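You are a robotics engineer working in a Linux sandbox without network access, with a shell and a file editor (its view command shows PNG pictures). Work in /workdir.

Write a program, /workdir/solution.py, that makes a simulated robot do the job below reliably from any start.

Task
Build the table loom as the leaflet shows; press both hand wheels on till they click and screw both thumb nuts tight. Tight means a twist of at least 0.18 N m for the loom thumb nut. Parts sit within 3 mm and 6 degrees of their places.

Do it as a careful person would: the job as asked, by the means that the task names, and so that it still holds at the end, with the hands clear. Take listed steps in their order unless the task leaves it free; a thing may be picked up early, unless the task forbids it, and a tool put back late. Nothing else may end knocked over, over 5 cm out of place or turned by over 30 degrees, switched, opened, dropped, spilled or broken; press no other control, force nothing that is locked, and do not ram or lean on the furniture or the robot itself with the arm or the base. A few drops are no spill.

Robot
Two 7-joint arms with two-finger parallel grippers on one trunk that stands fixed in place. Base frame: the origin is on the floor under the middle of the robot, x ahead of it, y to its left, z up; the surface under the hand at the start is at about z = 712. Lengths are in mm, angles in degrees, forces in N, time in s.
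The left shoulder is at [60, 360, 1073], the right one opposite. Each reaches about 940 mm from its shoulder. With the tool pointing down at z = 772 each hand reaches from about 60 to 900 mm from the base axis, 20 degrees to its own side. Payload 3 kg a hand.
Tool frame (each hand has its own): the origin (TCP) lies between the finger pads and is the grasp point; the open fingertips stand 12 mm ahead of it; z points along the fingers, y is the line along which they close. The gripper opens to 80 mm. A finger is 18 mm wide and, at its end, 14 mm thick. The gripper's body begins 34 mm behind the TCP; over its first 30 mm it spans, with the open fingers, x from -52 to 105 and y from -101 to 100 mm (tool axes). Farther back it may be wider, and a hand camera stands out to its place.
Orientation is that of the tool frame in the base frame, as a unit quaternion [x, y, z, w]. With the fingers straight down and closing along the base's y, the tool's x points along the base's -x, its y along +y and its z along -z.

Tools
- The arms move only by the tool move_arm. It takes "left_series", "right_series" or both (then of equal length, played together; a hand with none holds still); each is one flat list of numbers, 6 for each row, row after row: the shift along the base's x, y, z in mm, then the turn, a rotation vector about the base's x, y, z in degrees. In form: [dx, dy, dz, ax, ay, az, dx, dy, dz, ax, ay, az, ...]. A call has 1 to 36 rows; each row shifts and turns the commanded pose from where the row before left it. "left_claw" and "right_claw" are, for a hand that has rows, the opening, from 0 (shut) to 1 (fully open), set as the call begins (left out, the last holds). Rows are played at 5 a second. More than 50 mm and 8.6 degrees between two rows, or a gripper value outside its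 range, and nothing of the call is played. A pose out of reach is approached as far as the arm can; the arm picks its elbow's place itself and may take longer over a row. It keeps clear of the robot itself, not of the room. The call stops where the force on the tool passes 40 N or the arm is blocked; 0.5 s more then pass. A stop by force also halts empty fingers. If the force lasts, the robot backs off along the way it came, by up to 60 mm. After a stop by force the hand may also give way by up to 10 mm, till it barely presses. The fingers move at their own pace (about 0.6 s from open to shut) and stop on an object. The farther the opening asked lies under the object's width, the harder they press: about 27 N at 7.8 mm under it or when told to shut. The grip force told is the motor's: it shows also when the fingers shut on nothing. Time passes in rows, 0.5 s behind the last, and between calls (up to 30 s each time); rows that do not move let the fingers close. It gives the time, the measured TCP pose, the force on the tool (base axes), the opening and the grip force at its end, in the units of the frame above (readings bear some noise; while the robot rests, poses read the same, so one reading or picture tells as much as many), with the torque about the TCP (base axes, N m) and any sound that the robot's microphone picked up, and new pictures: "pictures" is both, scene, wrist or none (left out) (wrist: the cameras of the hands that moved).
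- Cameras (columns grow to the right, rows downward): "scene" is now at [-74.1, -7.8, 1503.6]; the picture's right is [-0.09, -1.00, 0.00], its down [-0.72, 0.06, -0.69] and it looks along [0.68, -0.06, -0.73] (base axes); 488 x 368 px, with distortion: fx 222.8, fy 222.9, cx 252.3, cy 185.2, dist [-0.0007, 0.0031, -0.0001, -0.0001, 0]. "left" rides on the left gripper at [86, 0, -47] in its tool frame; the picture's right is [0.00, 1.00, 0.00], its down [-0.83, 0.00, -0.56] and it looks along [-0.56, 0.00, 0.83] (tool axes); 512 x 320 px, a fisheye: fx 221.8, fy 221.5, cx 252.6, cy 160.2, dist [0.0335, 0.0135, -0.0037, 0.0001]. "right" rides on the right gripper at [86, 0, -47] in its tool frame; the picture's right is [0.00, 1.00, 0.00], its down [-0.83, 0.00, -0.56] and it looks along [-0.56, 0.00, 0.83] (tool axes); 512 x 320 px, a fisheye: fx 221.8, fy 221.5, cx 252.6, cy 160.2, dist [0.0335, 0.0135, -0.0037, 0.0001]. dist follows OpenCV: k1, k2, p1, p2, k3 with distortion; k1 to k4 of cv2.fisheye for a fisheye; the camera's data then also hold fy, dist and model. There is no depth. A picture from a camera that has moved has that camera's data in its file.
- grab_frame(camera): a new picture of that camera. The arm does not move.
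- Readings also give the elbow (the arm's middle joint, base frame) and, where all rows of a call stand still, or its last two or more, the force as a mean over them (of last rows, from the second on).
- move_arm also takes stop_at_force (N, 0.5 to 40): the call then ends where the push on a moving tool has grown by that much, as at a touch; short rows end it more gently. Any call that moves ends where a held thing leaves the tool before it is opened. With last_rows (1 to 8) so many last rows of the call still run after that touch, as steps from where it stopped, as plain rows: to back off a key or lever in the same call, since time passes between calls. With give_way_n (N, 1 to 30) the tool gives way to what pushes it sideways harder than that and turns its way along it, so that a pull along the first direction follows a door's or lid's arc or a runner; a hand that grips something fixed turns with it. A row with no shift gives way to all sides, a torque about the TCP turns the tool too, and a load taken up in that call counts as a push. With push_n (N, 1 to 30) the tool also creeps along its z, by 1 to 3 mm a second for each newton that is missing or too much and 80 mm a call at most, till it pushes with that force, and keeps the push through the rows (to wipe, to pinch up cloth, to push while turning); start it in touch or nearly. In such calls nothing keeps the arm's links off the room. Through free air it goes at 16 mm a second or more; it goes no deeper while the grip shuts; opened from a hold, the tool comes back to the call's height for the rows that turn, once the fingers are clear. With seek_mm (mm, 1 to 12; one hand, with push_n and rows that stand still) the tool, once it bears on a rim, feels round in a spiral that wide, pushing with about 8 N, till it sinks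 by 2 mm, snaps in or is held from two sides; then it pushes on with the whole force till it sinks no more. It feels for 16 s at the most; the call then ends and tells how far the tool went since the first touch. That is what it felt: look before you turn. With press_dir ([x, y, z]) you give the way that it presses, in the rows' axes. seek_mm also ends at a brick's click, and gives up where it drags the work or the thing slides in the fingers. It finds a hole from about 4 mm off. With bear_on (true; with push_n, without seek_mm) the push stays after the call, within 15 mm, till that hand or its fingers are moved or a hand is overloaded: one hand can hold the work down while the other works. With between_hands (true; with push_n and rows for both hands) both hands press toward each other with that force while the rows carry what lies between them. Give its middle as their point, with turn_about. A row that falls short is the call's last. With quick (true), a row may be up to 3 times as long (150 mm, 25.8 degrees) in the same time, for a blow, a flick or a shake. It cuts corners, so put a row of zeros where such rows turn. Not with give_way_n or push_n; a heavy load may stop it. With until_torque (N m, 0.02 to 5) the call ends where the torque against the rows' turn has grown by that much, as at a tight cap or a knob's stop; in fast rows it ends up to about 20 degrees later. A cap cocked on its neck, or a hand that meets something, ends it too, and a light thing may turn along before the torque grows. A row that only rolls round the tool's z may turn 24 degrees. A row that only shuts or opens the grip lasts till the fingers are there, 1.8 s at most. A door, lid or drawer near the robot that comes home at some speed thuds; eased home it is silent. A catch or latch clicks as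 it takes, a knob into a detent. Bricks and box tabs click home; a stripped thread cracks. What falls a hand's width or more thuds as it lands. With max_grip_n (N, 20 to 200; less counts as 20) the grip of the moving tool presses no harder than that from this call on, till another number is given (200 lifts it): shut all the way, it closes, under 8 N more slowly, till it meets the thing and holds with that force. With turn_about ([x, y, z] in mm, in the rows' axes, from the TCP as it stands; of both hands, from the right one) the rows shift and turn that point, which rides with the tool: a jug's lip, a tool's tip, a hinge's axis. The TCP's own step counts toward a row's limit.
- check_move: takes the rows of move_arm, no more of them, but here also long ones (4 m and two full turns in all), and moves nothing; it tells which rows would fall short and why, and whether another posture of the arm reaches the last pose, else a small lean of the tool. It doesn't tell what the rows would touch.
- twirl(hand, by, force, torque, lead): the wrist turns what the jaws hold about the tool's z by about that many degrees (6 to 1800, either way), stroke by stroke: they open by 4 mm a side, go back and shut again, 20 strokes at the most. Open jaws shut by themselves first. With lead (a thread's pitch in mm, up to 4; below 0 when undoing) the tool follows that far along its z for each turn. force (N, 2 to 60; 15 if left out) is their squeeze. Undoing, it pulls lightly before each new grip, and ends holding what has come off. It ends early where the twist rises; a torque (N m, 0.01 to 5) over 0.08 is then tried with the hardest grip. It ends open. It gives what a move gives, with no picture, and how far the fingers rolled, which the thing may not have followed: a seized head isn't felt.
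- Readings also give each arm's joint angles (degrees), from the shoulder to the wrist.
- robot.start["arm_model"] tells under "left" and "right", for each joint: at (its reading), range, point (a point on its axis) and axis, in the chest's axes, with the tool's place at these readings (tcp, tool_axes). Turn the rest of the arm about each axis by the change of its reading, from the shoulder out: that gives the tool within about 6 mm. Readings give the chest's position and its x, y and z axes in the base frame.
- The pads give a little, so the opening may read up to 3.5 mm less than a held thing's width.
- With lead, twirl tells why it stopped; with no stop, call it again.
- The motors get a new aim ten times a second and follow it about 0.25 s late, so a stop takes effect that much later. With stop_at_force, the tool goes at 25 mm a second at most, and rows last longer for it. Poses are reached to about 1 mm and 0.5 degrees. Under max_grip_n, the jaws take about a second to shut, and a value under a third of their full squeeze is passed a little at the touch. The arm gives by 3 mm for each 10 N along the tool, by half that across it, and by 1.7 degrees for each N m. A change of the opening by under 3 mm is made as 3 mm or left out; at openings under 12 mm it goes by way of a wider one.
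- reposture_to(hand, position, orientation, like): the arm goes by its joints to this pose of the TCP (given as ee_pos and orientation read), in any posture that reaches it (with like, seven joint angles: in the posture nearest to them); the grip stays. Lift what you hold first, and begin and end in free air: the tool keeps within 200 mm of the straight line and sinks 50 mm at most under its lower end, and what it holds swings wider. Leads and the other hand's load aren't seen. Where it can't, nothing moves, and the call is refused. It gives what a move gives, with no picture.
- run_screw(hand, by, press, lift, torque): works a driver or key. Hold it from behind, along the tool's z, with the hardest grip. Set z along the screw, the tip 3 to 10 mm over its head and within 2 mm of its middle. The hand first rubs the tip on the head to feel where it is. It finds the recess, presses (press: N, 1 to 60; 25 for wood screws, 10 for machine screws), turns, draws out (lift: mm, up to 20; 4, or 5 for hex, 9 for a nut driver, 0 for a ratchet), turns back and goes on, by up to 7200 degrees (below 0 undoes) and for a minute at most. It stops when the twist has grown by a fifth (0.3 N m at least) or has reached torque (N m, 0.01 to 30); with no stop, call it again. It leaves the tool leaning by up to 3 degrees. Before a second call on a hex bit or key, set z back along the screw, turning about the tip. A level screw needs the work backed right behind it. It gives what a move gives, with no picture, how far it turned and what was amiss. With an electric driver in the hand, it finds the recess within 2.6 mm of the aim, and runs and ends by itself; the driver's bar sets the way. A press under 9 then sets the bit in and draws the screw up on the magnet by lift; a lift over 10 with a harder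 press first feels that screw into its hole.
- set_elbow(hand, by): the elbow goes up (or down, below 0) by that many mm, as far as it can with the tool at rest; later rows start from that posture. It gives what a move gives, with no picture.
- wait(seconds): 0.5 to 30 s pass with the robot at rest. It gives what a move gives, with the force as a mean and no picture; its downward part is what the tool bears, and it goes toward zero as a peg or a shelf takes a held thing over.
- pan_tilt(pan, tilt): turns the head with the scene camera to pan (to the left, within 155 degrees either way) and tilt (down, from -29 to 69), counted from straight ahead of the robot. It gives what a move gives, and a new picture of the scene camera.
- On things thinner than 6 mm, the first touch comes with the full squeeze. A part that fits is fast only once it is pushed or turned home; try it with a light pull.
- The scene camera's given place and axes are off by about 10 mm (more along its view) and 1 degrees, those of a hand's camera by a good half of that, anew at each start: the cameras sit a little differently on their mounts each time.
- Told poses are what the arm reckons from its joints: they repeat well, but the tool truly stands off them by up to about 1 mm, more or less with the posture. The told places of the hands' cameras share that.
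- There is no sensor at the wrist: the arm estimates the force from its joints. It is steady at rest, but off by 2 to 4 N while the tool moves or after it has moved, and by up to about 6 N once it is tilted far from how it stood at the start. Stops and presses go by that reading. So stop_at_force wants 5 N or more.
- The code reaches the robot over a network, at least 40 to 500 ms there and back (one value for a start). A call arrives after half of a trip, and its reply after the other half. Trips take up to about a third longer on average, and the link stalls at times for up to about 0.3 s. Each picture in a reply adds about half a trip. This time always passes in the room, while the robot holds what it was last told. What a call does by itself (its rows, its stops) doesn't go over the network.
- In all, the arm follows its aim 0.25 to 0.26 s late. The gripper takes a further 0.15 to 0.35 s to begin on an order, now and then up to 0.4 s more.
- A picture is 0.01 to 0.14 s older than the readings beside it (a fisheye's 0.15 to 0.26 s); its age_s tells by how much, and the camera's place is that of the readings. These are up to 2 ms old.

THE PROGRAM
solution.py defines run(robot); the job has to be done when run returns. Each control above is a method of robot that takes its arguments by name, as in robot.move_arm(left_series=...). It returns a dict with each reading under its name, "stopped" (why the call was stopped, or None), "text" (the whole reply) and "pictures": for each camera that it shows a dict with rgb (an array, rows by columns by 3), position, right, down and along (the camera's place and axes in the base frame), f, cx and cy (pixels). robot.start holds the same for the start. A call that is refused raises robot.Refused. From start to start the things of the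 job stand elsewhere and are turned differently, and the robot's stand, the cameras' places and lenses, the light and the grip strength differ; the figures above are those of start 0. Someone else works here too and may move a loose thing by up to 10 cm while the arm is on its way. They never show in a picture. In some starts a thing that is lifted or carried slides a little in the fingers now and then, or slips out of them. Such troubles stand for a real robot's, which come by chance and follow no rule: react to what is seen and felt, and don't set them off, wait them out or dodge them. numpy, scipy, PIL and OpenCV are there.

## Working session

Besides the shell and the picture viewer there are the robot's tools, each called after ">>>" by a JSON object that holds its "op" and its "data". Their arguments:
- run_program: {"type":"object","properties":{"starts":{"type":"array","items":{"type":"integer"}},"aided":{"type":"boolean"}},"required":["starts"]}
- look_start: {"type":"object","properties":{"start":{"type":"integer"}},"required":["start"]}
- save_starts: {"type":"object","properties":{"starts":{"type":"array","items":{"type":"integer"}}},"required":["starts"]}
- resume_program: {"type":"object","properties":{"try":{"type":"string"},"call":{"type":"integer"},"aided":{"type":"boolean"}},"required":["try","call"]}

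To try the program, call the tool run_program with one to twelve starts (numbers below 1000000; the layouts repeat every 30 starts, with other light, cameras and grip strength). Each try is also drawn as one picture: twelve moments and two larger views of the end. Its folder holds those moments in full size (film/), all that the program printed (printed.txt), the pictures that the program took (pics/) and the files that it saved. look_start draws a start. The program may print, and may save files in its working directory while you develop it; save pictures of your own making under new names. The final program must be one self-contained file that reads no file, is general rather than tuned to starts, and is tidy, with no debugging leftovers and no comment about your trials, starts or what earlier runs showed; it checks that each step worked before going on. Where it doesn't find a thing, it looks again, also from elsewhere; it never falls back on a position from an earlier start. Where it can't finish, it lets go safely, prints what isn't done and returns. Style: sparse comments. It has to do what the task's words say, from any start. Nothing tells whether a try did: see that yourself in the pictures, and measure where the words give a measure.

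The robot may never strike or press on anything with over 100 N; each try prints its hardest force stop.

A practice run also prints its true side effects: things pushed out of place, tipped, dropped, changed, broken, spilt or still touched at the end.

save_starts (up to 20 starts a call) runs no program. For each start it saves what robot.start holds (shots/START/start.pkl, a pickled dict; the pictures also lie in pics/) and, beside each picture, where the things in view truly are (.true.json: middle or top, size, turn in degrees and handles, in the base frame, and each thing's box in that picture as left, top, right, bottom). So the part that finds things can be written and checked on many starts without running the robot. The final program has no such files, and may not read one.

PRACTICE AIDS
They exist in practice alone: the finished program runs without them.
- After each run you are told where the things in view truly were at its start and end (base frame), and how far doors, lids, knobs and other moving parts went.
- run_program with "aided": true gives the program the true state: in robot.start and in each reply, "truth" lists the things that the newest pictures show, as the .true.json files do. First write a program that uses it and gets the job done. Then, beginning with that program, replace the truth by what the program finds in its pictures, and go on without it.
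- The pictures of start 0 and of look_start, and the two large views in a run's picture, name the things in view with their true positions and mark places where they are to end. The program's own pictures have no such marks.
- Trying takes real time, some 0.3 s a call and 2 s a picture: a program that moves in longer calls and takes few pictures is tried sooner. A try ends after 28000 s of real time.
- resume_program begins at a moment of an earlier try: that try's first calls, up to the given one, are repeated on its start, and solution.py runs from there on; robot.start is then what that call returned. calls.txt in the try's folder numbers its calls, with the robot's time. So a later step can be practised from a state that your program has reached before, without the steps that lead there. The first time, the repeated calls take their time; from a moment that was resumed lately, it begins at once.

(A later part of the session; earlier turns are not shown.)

```bash
cd /workdir && cat src/h_look.py; cat mk.py; cat dev/log.py | head -150
```

```text
# ---------------------------------------------------------------- getting about and looking

TABLE_HEIGHT = 712.0
# What the left hand looks at for an overview, and from where: x, y, yaw, tilt, distance. The right one mirrors it.
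OVERVIEW = [(-60, 340, 0, 12, 250), (-60, 230, -75, 52, 265), (-70, 270, 60, 45, 265), (50, 190, 10, 25, 245),
            (-100, 90, 0, 10, 225), (70, 40, -20, 50, 270), (20, 20, -90, 28, 225), (-130, 110, -150, 30, 245)]
SEEN, GLIMPSED = 0.7, 0.38
ROOM = 14.0
STUD_HOLD = 120.0


def raised(T, z):
    return shift(0, 0, max(z - T[2, 3], 0)) @ T


class Observer:
    """Moves the hands through free air and keeps the scene true to what their cameras see."""

    def __init__(self, robot):
        self.link = Link(robot)
        self.arms = [Arm(self.link, name) for name in ("left", "right")]
        self.scene = Scene(np.eye(4), self.arms)
        self.askew = False

    def room(self, arm, poses, opening):
        obstacles = self.scene.obstacles()
        gaps = [clearance(HAND, poses, obstacles, width) for width in (opening, arm.width)]
        if arm.load:
            gaps.append(clearance(arm.load.shape.boxes, poses @ inv(arm.hold), obstacles))
        return np.min(gaps)

    def glide(self, arm, *goals, **options):
        goal = goals[-1]
        if norm(step(arm.aim, goal)) < 0.4 and options.get("opening") is None:
            return
        for way in (goals, [goal]):
            stopped = arm.go(*way, **options)
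            self.check_load(arm)
            if not stopped and not arm.misses(goal):
                # Each move lands a little off, so the aim is only trimmed toward the reading.
                arm.aim = stepped(goal, 0.2 * step(goal, arm.pose))
                return
            arm.aim = arm.pose
            if stopped:
                break
        self.scene.failures.append((arm, goal))
        arm.cramped = True
        raise Trouble(f"the {arm.name} hand did not get through: {stopped or 'out of reach'}")

    def unwind(self, arm):
        """Takes an arm that has wound itself up back to its plain posture."""
        here, home = arm.chain.solve([arm.pose, arm.home])[0]
        limit, arm.cramped = 35 if arm.cramped else np.inf if arm.load else 110, False
        if np.abs(arm.reading("joint angles") - here).max() > limit:
            above = raised(arm.aim, arm.home[2, 3])
            for goal in above, shift(step(above, arm.home)[:3] / 2) @ above:
                arm.go(goal, pace=25)
                self.check_load(arm)
            self.link.call("reposture_to", hand=arm.name, position=arm.home[:3, 3].tolist(), like=home.tolist(),
                           orientation=Rotation.from_matrix(arm.home[:3, :3]).as_quat().tolist())
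            arm.aim = arm.pose
            self.check_load(arm)

    def check_load(self, arm):
        thing = arm.load
        if thing and (arm.width < 2.5 or "left the" in (self.link.state["stopped"] or "")):
            thing.pose, arm.load, self.askew = arm.pose @ inv(arm.hold), None, True
            self.lose(thing)
        if thing and arm.width < 0.6 * arm.gripped:
            if thing.kind == "side" and arm.width < 8:
                arm.hold = arm.first_hold = shift(0, 0, STUD_HOLD - arm.hold[2, 3]) @ arm.hold
            arm.gripped, arm.slid = arm.width, True
            raise Trouble(f"the {thing.kind} has nearly slipped out")

    def lose(self, thing):
        self.scene.parts.remove(thing)
        self.scene.lost.append(thing)
        for seat in self.scene.seats:
            if seat.part is thing:
                seat.part, seat.done = None, False
        raise Trouble(f"lost the {thing.kind}")

    def crossing(self, arm, start, end):
        """Poses from start to end; the lean is taken off on the way if the wrist would come near to straight."""
        q, margin = arm.chain.solve(arm.line(start, end))
        plain = len(q) < 3 or margin.min() > 1.5 and q[:, 5].min() > 8
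        return [start, end] if plain else [start, arm.chain.eased(start), arm.chain.eased(end), end]

    def make_way(self, arm):
        """Sends the other arm home; if its way is blocked, this one goes first."""
        for other in [a for a in self.arms if a is not arm and a.misses(a.home)]:
            if not attempt(self.travel, other, other.home, None, False):
                self.travel(arm, arm.home, alone=False)
                self.travel(other, other.home, alone=False)

    def travel(self, arm, goal, opening=None, alone=True):
        """Goes up as far as needed, across and down; with `alone`, the other arm gets out of the way first."""
        if alone:
            self.make_way(arm)
        alone = not any(other.misses(other.home) for other in self.arms if other is not arm)
        if alone or arm.cramped:
            self.unwind(arm)
        for z in np.arange(min(arm.aim[2, 3], goal[2, 3]), self.scene.kit[2, 3] + 420, 15):
            way = [raised(arm.aim, z), raised(goal, z)]
            way = self.crossing(arm, *way) if alone else way
            poses = way[:1] + [T for A, B in zip(way, way[1:]) for T in arm.line(A, B, 12)]
            if self.room(arm, poses, arm.width if opening is None else opening) >= ROOM:
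                break
        self.glide(arm, way[0], pace=25)
        try:
            self.glide(arm, *way[1:], opening=opening, rest=1)
        except Trouble:
            self.scene.failures += [(arm, goal)] * arm.cramped
            raise
        self.glide(arm, goal, pace=20, rest=1)

    def look(self, arm, near):
        """A picture, by which the kit's frame is also trimmed around a point."""
        view, scene = arm.snap(), self.scene
        loom = [scene.base] + [s.part for s in scene.seats if s.done and s.kind in ("side", "bar")]
        x, y, _ = np.abs(apply(inv(scene.kit), near))
        for fixed in [loom] * int(x < 100 and y < 130) + [loom + [scene.mat] + scene.holders]:
            others = [t for t in scene.screens() if t not in fixed]
            others += [arm.load.at(arm.pose @ inv(arm.hold))] if arm.load else []
            fit = Fit([view], fixed, others, shift(near), (1.5, 1.5, 0.7, 0, 0, 0.3))
            if fit.support > 0.25 and fit.count > 150:
                scene.move_kit(fit.move)
                break
        return view

    def look_at(self, thing, taken, distances):
        for arm, pose in self.scene.viewpoints(thing, taken, distances)[:1]:
            self.travel(arm, pose, 80)
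            return self.look(arm, thing.middle)
        raise Trouble(f"no view of the {thing.kind}")

    def overview(self, arm):
        views, obstacles = [], self.scene.obstacles()
        for x, y, yaw, tilt, distance in OVERVIEW:
            wish = self.scene.kit @ facing((x, arm.side * y, 0), arm.side * yaw, tilt, distance)
            back = unit((arm.chain.point[0] - wish[:3, 3]) * (1, 1, 0))
            poses = np.array([shift(d * back + h * Z) @ wish for h in range(0, 101, 20) for d in range(0, 200, 20)])
            for pose in poses[(arm.chain.solve(poses)[1] > 5) & (clearance(HAND, poses, obstacles, 80) > ROOM)][:1]:
                self.travel(arm, pose, 80)
                views.append(arm.snap())
        return views

    def find_kit(self):
        views = [View(picture) for picture in self.link.state["pictures"].values()]
        for pan in (0, -40, 40, None):
            kit, score = find_mat(views, TABLE_HEIGHT)
            if score > 0.3:
                return kit
            if pan is not None:
                views.append(View(self.link.call("pan_tilt", pan=pan, tilt=45)["pictures"]["scene"]))
        raise Trouble("the mat with the loom's parts is not in sight")

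    def survey(self):
        scene, views = self.scene, []
        scene.move_kit(self.find_kit() @ inv(scene.kit))
        for arm in self.arms:
            own = self.overview(arm)
            arm.cast = colour_cast(own)
            for view in own:
                view.cast = arm.cast
            things = [t.at(inv(scene.kit) @ t.pose) for t in [scene.mat, scene.base] + scene.standing()]
            arm.offset, kit, support = calibrate(own, things, scene.kit)
            scene.move_kit(kit @ inv(scene.kit))
            if support < 0.2:
                raise Trouble("the loom's parts can't be made out")
            views += own
        scene.room[0].pose = scene.kit
        scene.room[1:] = bystanders(views, scene.kit, scene.standing())
        for thing in scene.parts:
            seen, mark = track(self.nearest(views, thing.middle, thing), thing, scene.screens(thing), (1.5, .7, .4, .5, .5, .7))
            thing.pose, thing.origin, thing.sure = seen.pose, seen.pose, mark > SEEN
        for kind in LOOSE:
            self.discover(kind, views)

    def nearest(self, views, point, but=None):
        clear = [v for v in views if v.sees(point[None, None], self.scene.screens(but))[1].all()]
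        return sorted(clear or views, key=lambda v: norm(v.eye - point))[:3]

    def missing(self, kind):
        return sum(s.kind == kind for s in self.scene.seats) - sum(t.kind == kind for t in self.scene.parts)

    def discover(self, kind, views, guesses=(), witnesses=1):
        """Adds the missing things of a kind that the views show."""
        scene = self.scene
        if kind in RESTS:
            places = [(spot, self.nearest(views, spot)) for _, spot in spots(kind, views, scene.kit, scene.standing())]
            places = [place for place in places if len(place[1]) >= witnesses][:self.missing(kind) + 3]
            found = [identify(kind, *place, scene.kit, scene.screens())[0] for place in places]
        else:
            found = [home_in(self.nearest(views, t.middle), t, scene.screens())
                     for t in [*guesses, *footprints(kind, views, scene.kit, scene.screens())]]
        for mark, thing in sorted(found, key=lambda f: -f[0]):
            known = any(t.kind == kind and norm(t.middle - thing.middle) < 15 for t in scene.parts)
            if mark > (SEEN if kind in RESTS else 0.9) and self.missing(kind) and not known:
                thing.sure = False
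                scene.parts.append(thing)

    def search(self, kind, last=None):
        """Looks for missing things, first below where one was last, then all over the mat."""
        views, missing, guesses = [], self.missing(kind), []
        if last:
            corners = apply(inv(self.scene.kit) @ last.pose, last.shape.corners)
            foot = np.r_[corners[:, :2].mean(0), corners[:, 2].min() - 4]
            fall = np.clip(foot, (MAT_X[0], MAT_Y[0], MAT_Z), (MAT_X[1] + 40, MAT_Y[1], MAT_Z)) - foot
            guesses = [last.at(shift(self.scene.kit[:3, :3] @ fall) @ last.pose), last.at(last.origin)]
            changes = [shift(x, 0, 0) for x in (-15, 15)] + [turn(X, a) for a in (-50, -25, 25, 50) if kind in TALL]
            guesses += [t.at(t.pose @ T) for t in guesses for T in changes]
        for k in range(4 if last else 0):
            views.append(self.look_at(guesses[0], views, (230, 280)))
            if k:
                self.discover(kind, views[-3:], guesses, 2)
                if self.missing(kind) < missing:
                    return
        self.discover(kind, [view for arm in self.arms for view in self.overview(arm)], guesses)
        if self.missing(kind) == missing:
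            raise Trouble(f"a {kind} can't be found")

    def inspect(self, thing):
        """Looks from several sides until it is clear how the thing lies."""
        scene, views = self.scene, []
        for k in range(4):
            views.append(self.look_at(thing, views, thing.shape.radius + np.array([100, 130, 170])))
            mark, best = track(views, thing, scene.screens(thing), (1.5, 1.5, 1, 3, 3, 3))[::-1]
            found = [(mark - 0.1 - misfit(best, views, scene.kit), best)]
            if k and thing.kind in RESTS:
                found += identify(thing.kind, thing.middle, views, scene.kit, scene.screens(thing))
            mark, best = max(found, key=lambda f: f[0])
            rival = max([m for m, t in found if not alike(t, best)], default=0)
            if k and mark > SEEN:
                thing.pose = best.pose
                if mark > rival + 0.12 or k == 3:
                    thing.sure = True
                    return
            elif k:
                break
        self.lose(thing)
# python3 mk.py [final] [stop=word] [resume=run:call] [extra=file]
import sys,glob,pickle,base64
a=dict((x+'=').split('=')[:2] for x in sys.argv[1:])
s='\n'.join(open(f).read() for f in sorted(glob.glob('/workdir/src/*.py')))
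if 'final' not in a:
    R=None
    if 'resume' in a:
        d,n=a['resume'].split(':'); st=pickle.load(open(f'/workdir/runs/{d}/snaps.pkl','rb'))[1]
        R=base64.b64encode(pickle.dumps((int(n),st[int(n)]))).decode()
    s+='\nSTOP=%r\nRESUME=%r\n'%(a.get('stop'),R)+open('/workdir/dev/am.py').read()+open('/workdir/dev/log.py').read()
    if 'extra' in a: s+=open(a['extra']).read()
open('/workdir/solution.py','w').write(s); compile(s,'s','exec')

# ================================================================ dev harness
import pickle, time, traceback
np.set_printoptions(precision=1,suppress=True,linewidth=200,sign=' ')
class D: n=0; cap=1300; watch=None; truth={}; now=[]; snaps=[]; B=None; depth=0; f=None; quiet=0; states={}
def log(*a):
    if D.f is None: D.f=open('log.txt','w')
    D.f.write('%4d %6.1f '%(D.n,D.B.link.state['time'] if D.B else 0)+' '*D.depth+' '.join(str(x) for x in a)+'\n'); D.f.flush()
def f1(v): return '['+' '.join('%.1f'%x for x in np.ravel(v))+']'
def kitp(p): return f1(apply(inv(D.B.scene.kit),p))
def terr(th):
    nm={'wheel':'hand wheel'}.get(th.kind,th.kind)
    T=[t for t in D.now if nm in t['name']]
    if not T: return ''
    t=min(T,key=lambda t:norm(t['centre']-th.middle))
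    return 'TRUE err'+f1(th.middle-t['centre'])+' yaw %.1f/%d tilt %.1f/%d'%(heading(th.pose[:3,0])%180,t['yaw']%180,angle(th.pose[:3,2],Z),t['tilt'])
_call=Link.call
def call(self,control,**k):
    D.n+=1
    if D.n>D.cap: print('CAP'); raise KeyboardInterrupt
    W=D.watch is not None and control=='move_arm' and 0.4<k.get('left_claw',k.get('right_claw',0))<0.45
    if W: k['pictures']='scene'
    r=_call(self,control,**k)
    if W:
        out=[]
        for t in r.get('truth') or []:
            c=np.array(t['centre'])-D.B.scene.kit[:3,3].round(); key=(t['name'].replace(' heddle','').split()[-1],c[0]>20,int(c[1]>40)-int(c[1]<-40)); o=D.watch.get(key,(c,t['tilt'])); D.watch[key]=o
            if 'nut' not in key[0] and (np.abs(c-o[0]).max()>1.5 or abs(t['tilt']-o[1])>3): out.append('%s%s t%d'%(key[0],c.astype(int).tolist(),t['tilt'])); D.watch[key]=c,t['tilt']
        h='left' if 'left_series' in k else 'right'
        if out: log('watch','claw' if h+'_claw' in k else 'stroke' if 'until_torque' in k else 'move','w',r[h+'_width'],'F',f1(r[h+'_wrist_force']),*out)
    if control=='grab_frame': D.now=r.get('truth') or []
    extra=[l for l in r.get('text','').split('\n') if l and not l.startswith(('time','left_','right_','chest','head','left joint','right joint','stops so far','picture','truth'))]
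    if control!='grab_frame':
        h=k.get('hand') or ('left' if 'left_series' in k else 'right')
        if extra or 'stop_at_force' in k or D.verbose:
            log('.',control,h[0],f1(r[h+'_ee_pos']),'F',f1(r[h+'_wrist_force']),'T',r[h+'_ft_torque'][2],'w',r[h+'_width'],' | '.join(extra).replace("the force on the tool changed by as much as was asked; the commanded pose now lies on the row's line, as far along as the tool got",'touch')[:260])
    return r
Link.call=call; D.verbose=False
def state():
    B=D.B; s=B.scene
    return dict(kit=s.kit,parts=[(t.kind,t.pose,t.sure,t.handled) for t in s.parts],room=[(t.kind,t.pose,t.shape.pieces) for t in s.room],
        seats=[(s.parts.index(x.part) if x.part else None,x.done,x.pose.copy()) for x in s.seats],lost=[(t.kind,t.pose) for t in s.lost],
        arms=[(a.offset,a.cast,s.parts.index(a.load) if a.load else None,a.hold,a.pose,a.width) for a in B.arms])
def restore(B,S):
    s=B.scene; s.move_kit(S['kit']@inv(s.kit)); s.parts=[]
    for k,p,su,h in S['parts']: t=Thing(k,np.array(p)); t.sure=su; t.handled=h; s.parts.append(t)
    s.room=[Thing(k,p,Shape(pc,500 if k=='table' else 50)) for k,p,pc in S['room']]; s.lost=[Thing(*x) for x in S['lost']]
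    for x,(i,d,p) in zip(s.seats,S['seats']): x.part=None if i is None else s.parts[i]; x.done=d; x.pose=p; x.fast=d and x.kind in('wheel','nut')
    for a,(o,c,l,h,_,w) in zip(B.arms,S['arms']): a.offset=o; a.cast=c; a.load=None if l is None else s.parts[l]; a.hold=a.first_hold=h; a.gripped=w
_snap=Arm.snap
def snap(self):
    v=_snap(self); v.n=D.n; D.snaps.append(dict(n=D.n,arm=self.name,truth=D.now,state=state())); return v
Arm.snap=snap
def show(x):
    if isinstance(x,Thing): return x.kind+kitp(x.middle)
    if isinstance(x,Arm): return x.name
    if isinstance(x,Move): return 'move'
    if isinstance(x,View): return 'v%d'%x.n
    if isinstance(x,np.ndarray): return f1(x[:3,3]) if x.shape==(4,4) else f1(x)
    if isinstance(x,list): return '('+','.join(show(y) for y in x[:4])+')'
    if isinstance(x,float): return '%.2f'%x
    return str(x)
def wrap(cls,name,before=True,after=None,verbose=False):
    f=getattr(cls,name,None)
    if f is None: return
    def g(self,*a,**k):
        if before: log(name,*[show(x) for x in a],*(['%s=%s'%(q,show(x)) for q,x in k.items()]))
        D.depth+=1; v=D.verbose; D.verbose=v or verbose
        try: r=f(self,*a,**k)
        finally: D.depth-=1; D.verbose=v
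        if after: log(name,'->',after(self,r,*a))
        return r
    setattr(cls,name,g)
def descr(sc,m,th,*a):
    if not m: return 'NONE'
    A=th.pose@m.reach; B=sc.kit@m.goal@m.hold; c=m.arm.chain
    return '%s c%.1f w%d o%d pick(l%d y%d m%d) put(l%d y%d m%d) hold%s %s'%(m.arm.name[0],m.cost,m.width,m.opening,leaning(A),c.split(A)[1],c.solve([A])[1][0],leaning(B),c.split(B)[1],c.solve([B])[1][0],f1(m.hold[:3,3]),m.seat or ('PASS' if m.handover else 'stage',m.goal[:3,3].round().tolist(),round(angle(m.goal[:3,2],Z))))
for n in 'survey search hand_over grasp put slide_heddles straighten carry review set_down jiggle slide'.split(): wrap(Builder,n)
wrap(Builder,'press',verbose=True); wrap(Builder,'tighten'); wrap(Builder,'screw',after=lambda s,r,a,seat,*x:seat.done,verbose=True)
wrap(Builder,'inspect',after=lambda s,r,t,*a:show(t)+' up'+f1(t.pose[2,:3])+terr(t))
wrap(Builder,'lower',False,lambda s,r,a,g,e,x:str(r)+' miss'+f1(step(g,a.pose@inv(a.hold)))+('' if r else ' !!'))
wrap(Builder,'shows_seated',False,lambda s,r,*a:str(r[0])+('' if r[0] else ' !!'))
wrap(Builder,'thread',after=lambda s,r,*a:'caught !!' if r else 'free',before=False); wrap(Builder,'hook',after=lambda s,r,*a:'touched !!' if r else 'free',before=False)
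_ti=Builder.tighten
def tighten(self,seat):
    D.watch={} if 'truth' in self.link.state else None
    try: return _ti(self,seat)
    finally: D.watch=None; log('turned',seat.turned)
Builder.tighten=tighten
_ms=Arm.misses
def misses(self,goal):
    r=_ms(self,goal)
    if r and norm(step(self.aim,goal))<1: log('!! misses',self.name,f1(step(goal,self.pose)),f1(self.reading('joint angles')))
    return r
Arm.misses=misses
wrap(Builder,'discover',False,lambda s,r,k,*a:' '.join(show(t) for t in s.scene.parts if t.kind==k))
wrap(Scene,'plan',False,descr)
_un=Builder.unwind
def unwind(self,arm):
    q=arm.reading('joint angles'); p=arm.chain.solve([arm.pose])[0][0]
    if np.abs(q-p).max()>45 or arm.cramped: log('wound',arm.name,arm.cramped,q.round().tolist(),p.round().tolist())
    return _un(self,arm)
Builder.unwind=unwind
_g=Builder.gauge
def gauge(self,arm,near):
    D.quiet+=1; D.marks=[]; h=arm.hold
    try: r=_g(self,arm,near)
    finally: D.quiet-=1
    log('gauge',arm.load.kind,'v%d'%D.n,'marks',' '.join('%.2f'%m for m in D.marks),f1(step(inv(h),inv(arm.hold))),'' if r else 'MOVED','SLID'*bool(arm.slid),terr(arm.load.at(arm.pose@inv(arm.hold))))
    return r
Builder.gauge=gauge; D.marks=[]
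_hi=home_in
def home_in(views,thing,others):
    D.quiet+=1
    try: r=_hi(views,thing,others)
    finally: D.quiet-=1
    if r[0]>.55: log('home_in',show(views),show(thing),show(r[1]),'mark %.2f'%r[0],terr(r[1]))
    return r
_adv=Builder.advance
def advance(self,seat):
    log('=====',seat,'cpu %.0f'%time.process_time()); D.states[D.n]=state()
    if STOP and STOP in str(seat): raise KeyboardInterrupt
    return _adv(self,seat)
Builder.advance=advance
_tr=Trouble.__init__
def tinit(self,*a): _tr(self,*a); log('!! TROUBLE',*a)
Trouble.__init__=tinit
_track=track
def track(views,thing,others,spread,tries=400,frame=None):
    r=_track(views,thing,others,spread,tries,frame)
    D.marks.append(r[1])
    if not D.quiet:
        F=shift(thing.middle) if frame is None else frame
        log('track',thing.kind,show(views),'mark %.2f'%r[1],f1(step(np.eye(4),inv(F)@r[0].pose@inv(thing.pose)@F)),terr(r[0]))
    return r
_ident=identify
def identify(kind,spot,views,*a,**k):
    D.quiet+=1
    try: r=_ident(kind,spot,views,*a,**k)
    finally: D.quiet-=1
    if r: log('identify',show(views),show(r[0][1]),'mark %.2f rival %.2f'%(r[0][0],max([m for m,t in r if not alike(t,r[0][1])],default=0)),'up',f1(r[0][1].pose[2,:3]))
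    return r
_mk=Scene.move_kit
def move_kit(self,move):
    K=self.kit; _mk(self,move)
    if D.B: log('kit',f1(self.kit[:3,3]),'yaw %.2f'%heading(self.kit[:3,0]),'by',f1(step(K,self.kit)[:3]))
Scene.move_kit=move_kit
_init=Builder.__init__
def init(self,robot):
    if RESUME: robot.start.setdefault('arm_model',AM)
```

```bash
cd /workdir && python3 mk.py final && wc solution.py && tail -8 solution.py && cat S && ls runs | tail -5 && df -h /workdir | tail -1
```

```text
  2000  13055 102473 solution.py
        any(attempt(self.withdraw) for _ in range(3))


def run(robot):
    builder = Builder(robot)
    builder.build()
    undone = ", ".join(map(str, builder.undone()))
    print(f"Not done: {undone}." if undone else "The loom is built.")
#!/bin/bash
# S run-prefix : notable events
for d in /workdir/runs/$1*; do echo "== $(basename $d) $(tail -1 $d/log.txt | tr -s ' ')"; grep -E '!!|SLID|jiggle|search|straighten|reposture|left the|Traceback' $d/log.txt | sed 's/^ *\([0-9]*\) *[0-9.]* */\1 /; s/-0\.0\b/0/g; s/\([ []\)0\.0\b/\10/g; s/move_arm //' | cut -c1-${W:-150} | head -${N:-12}; done
038_start5
038_start6
038_start7
038_start8
038_start9
/dev/vda        252G  3.4G   78G   5% /
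```

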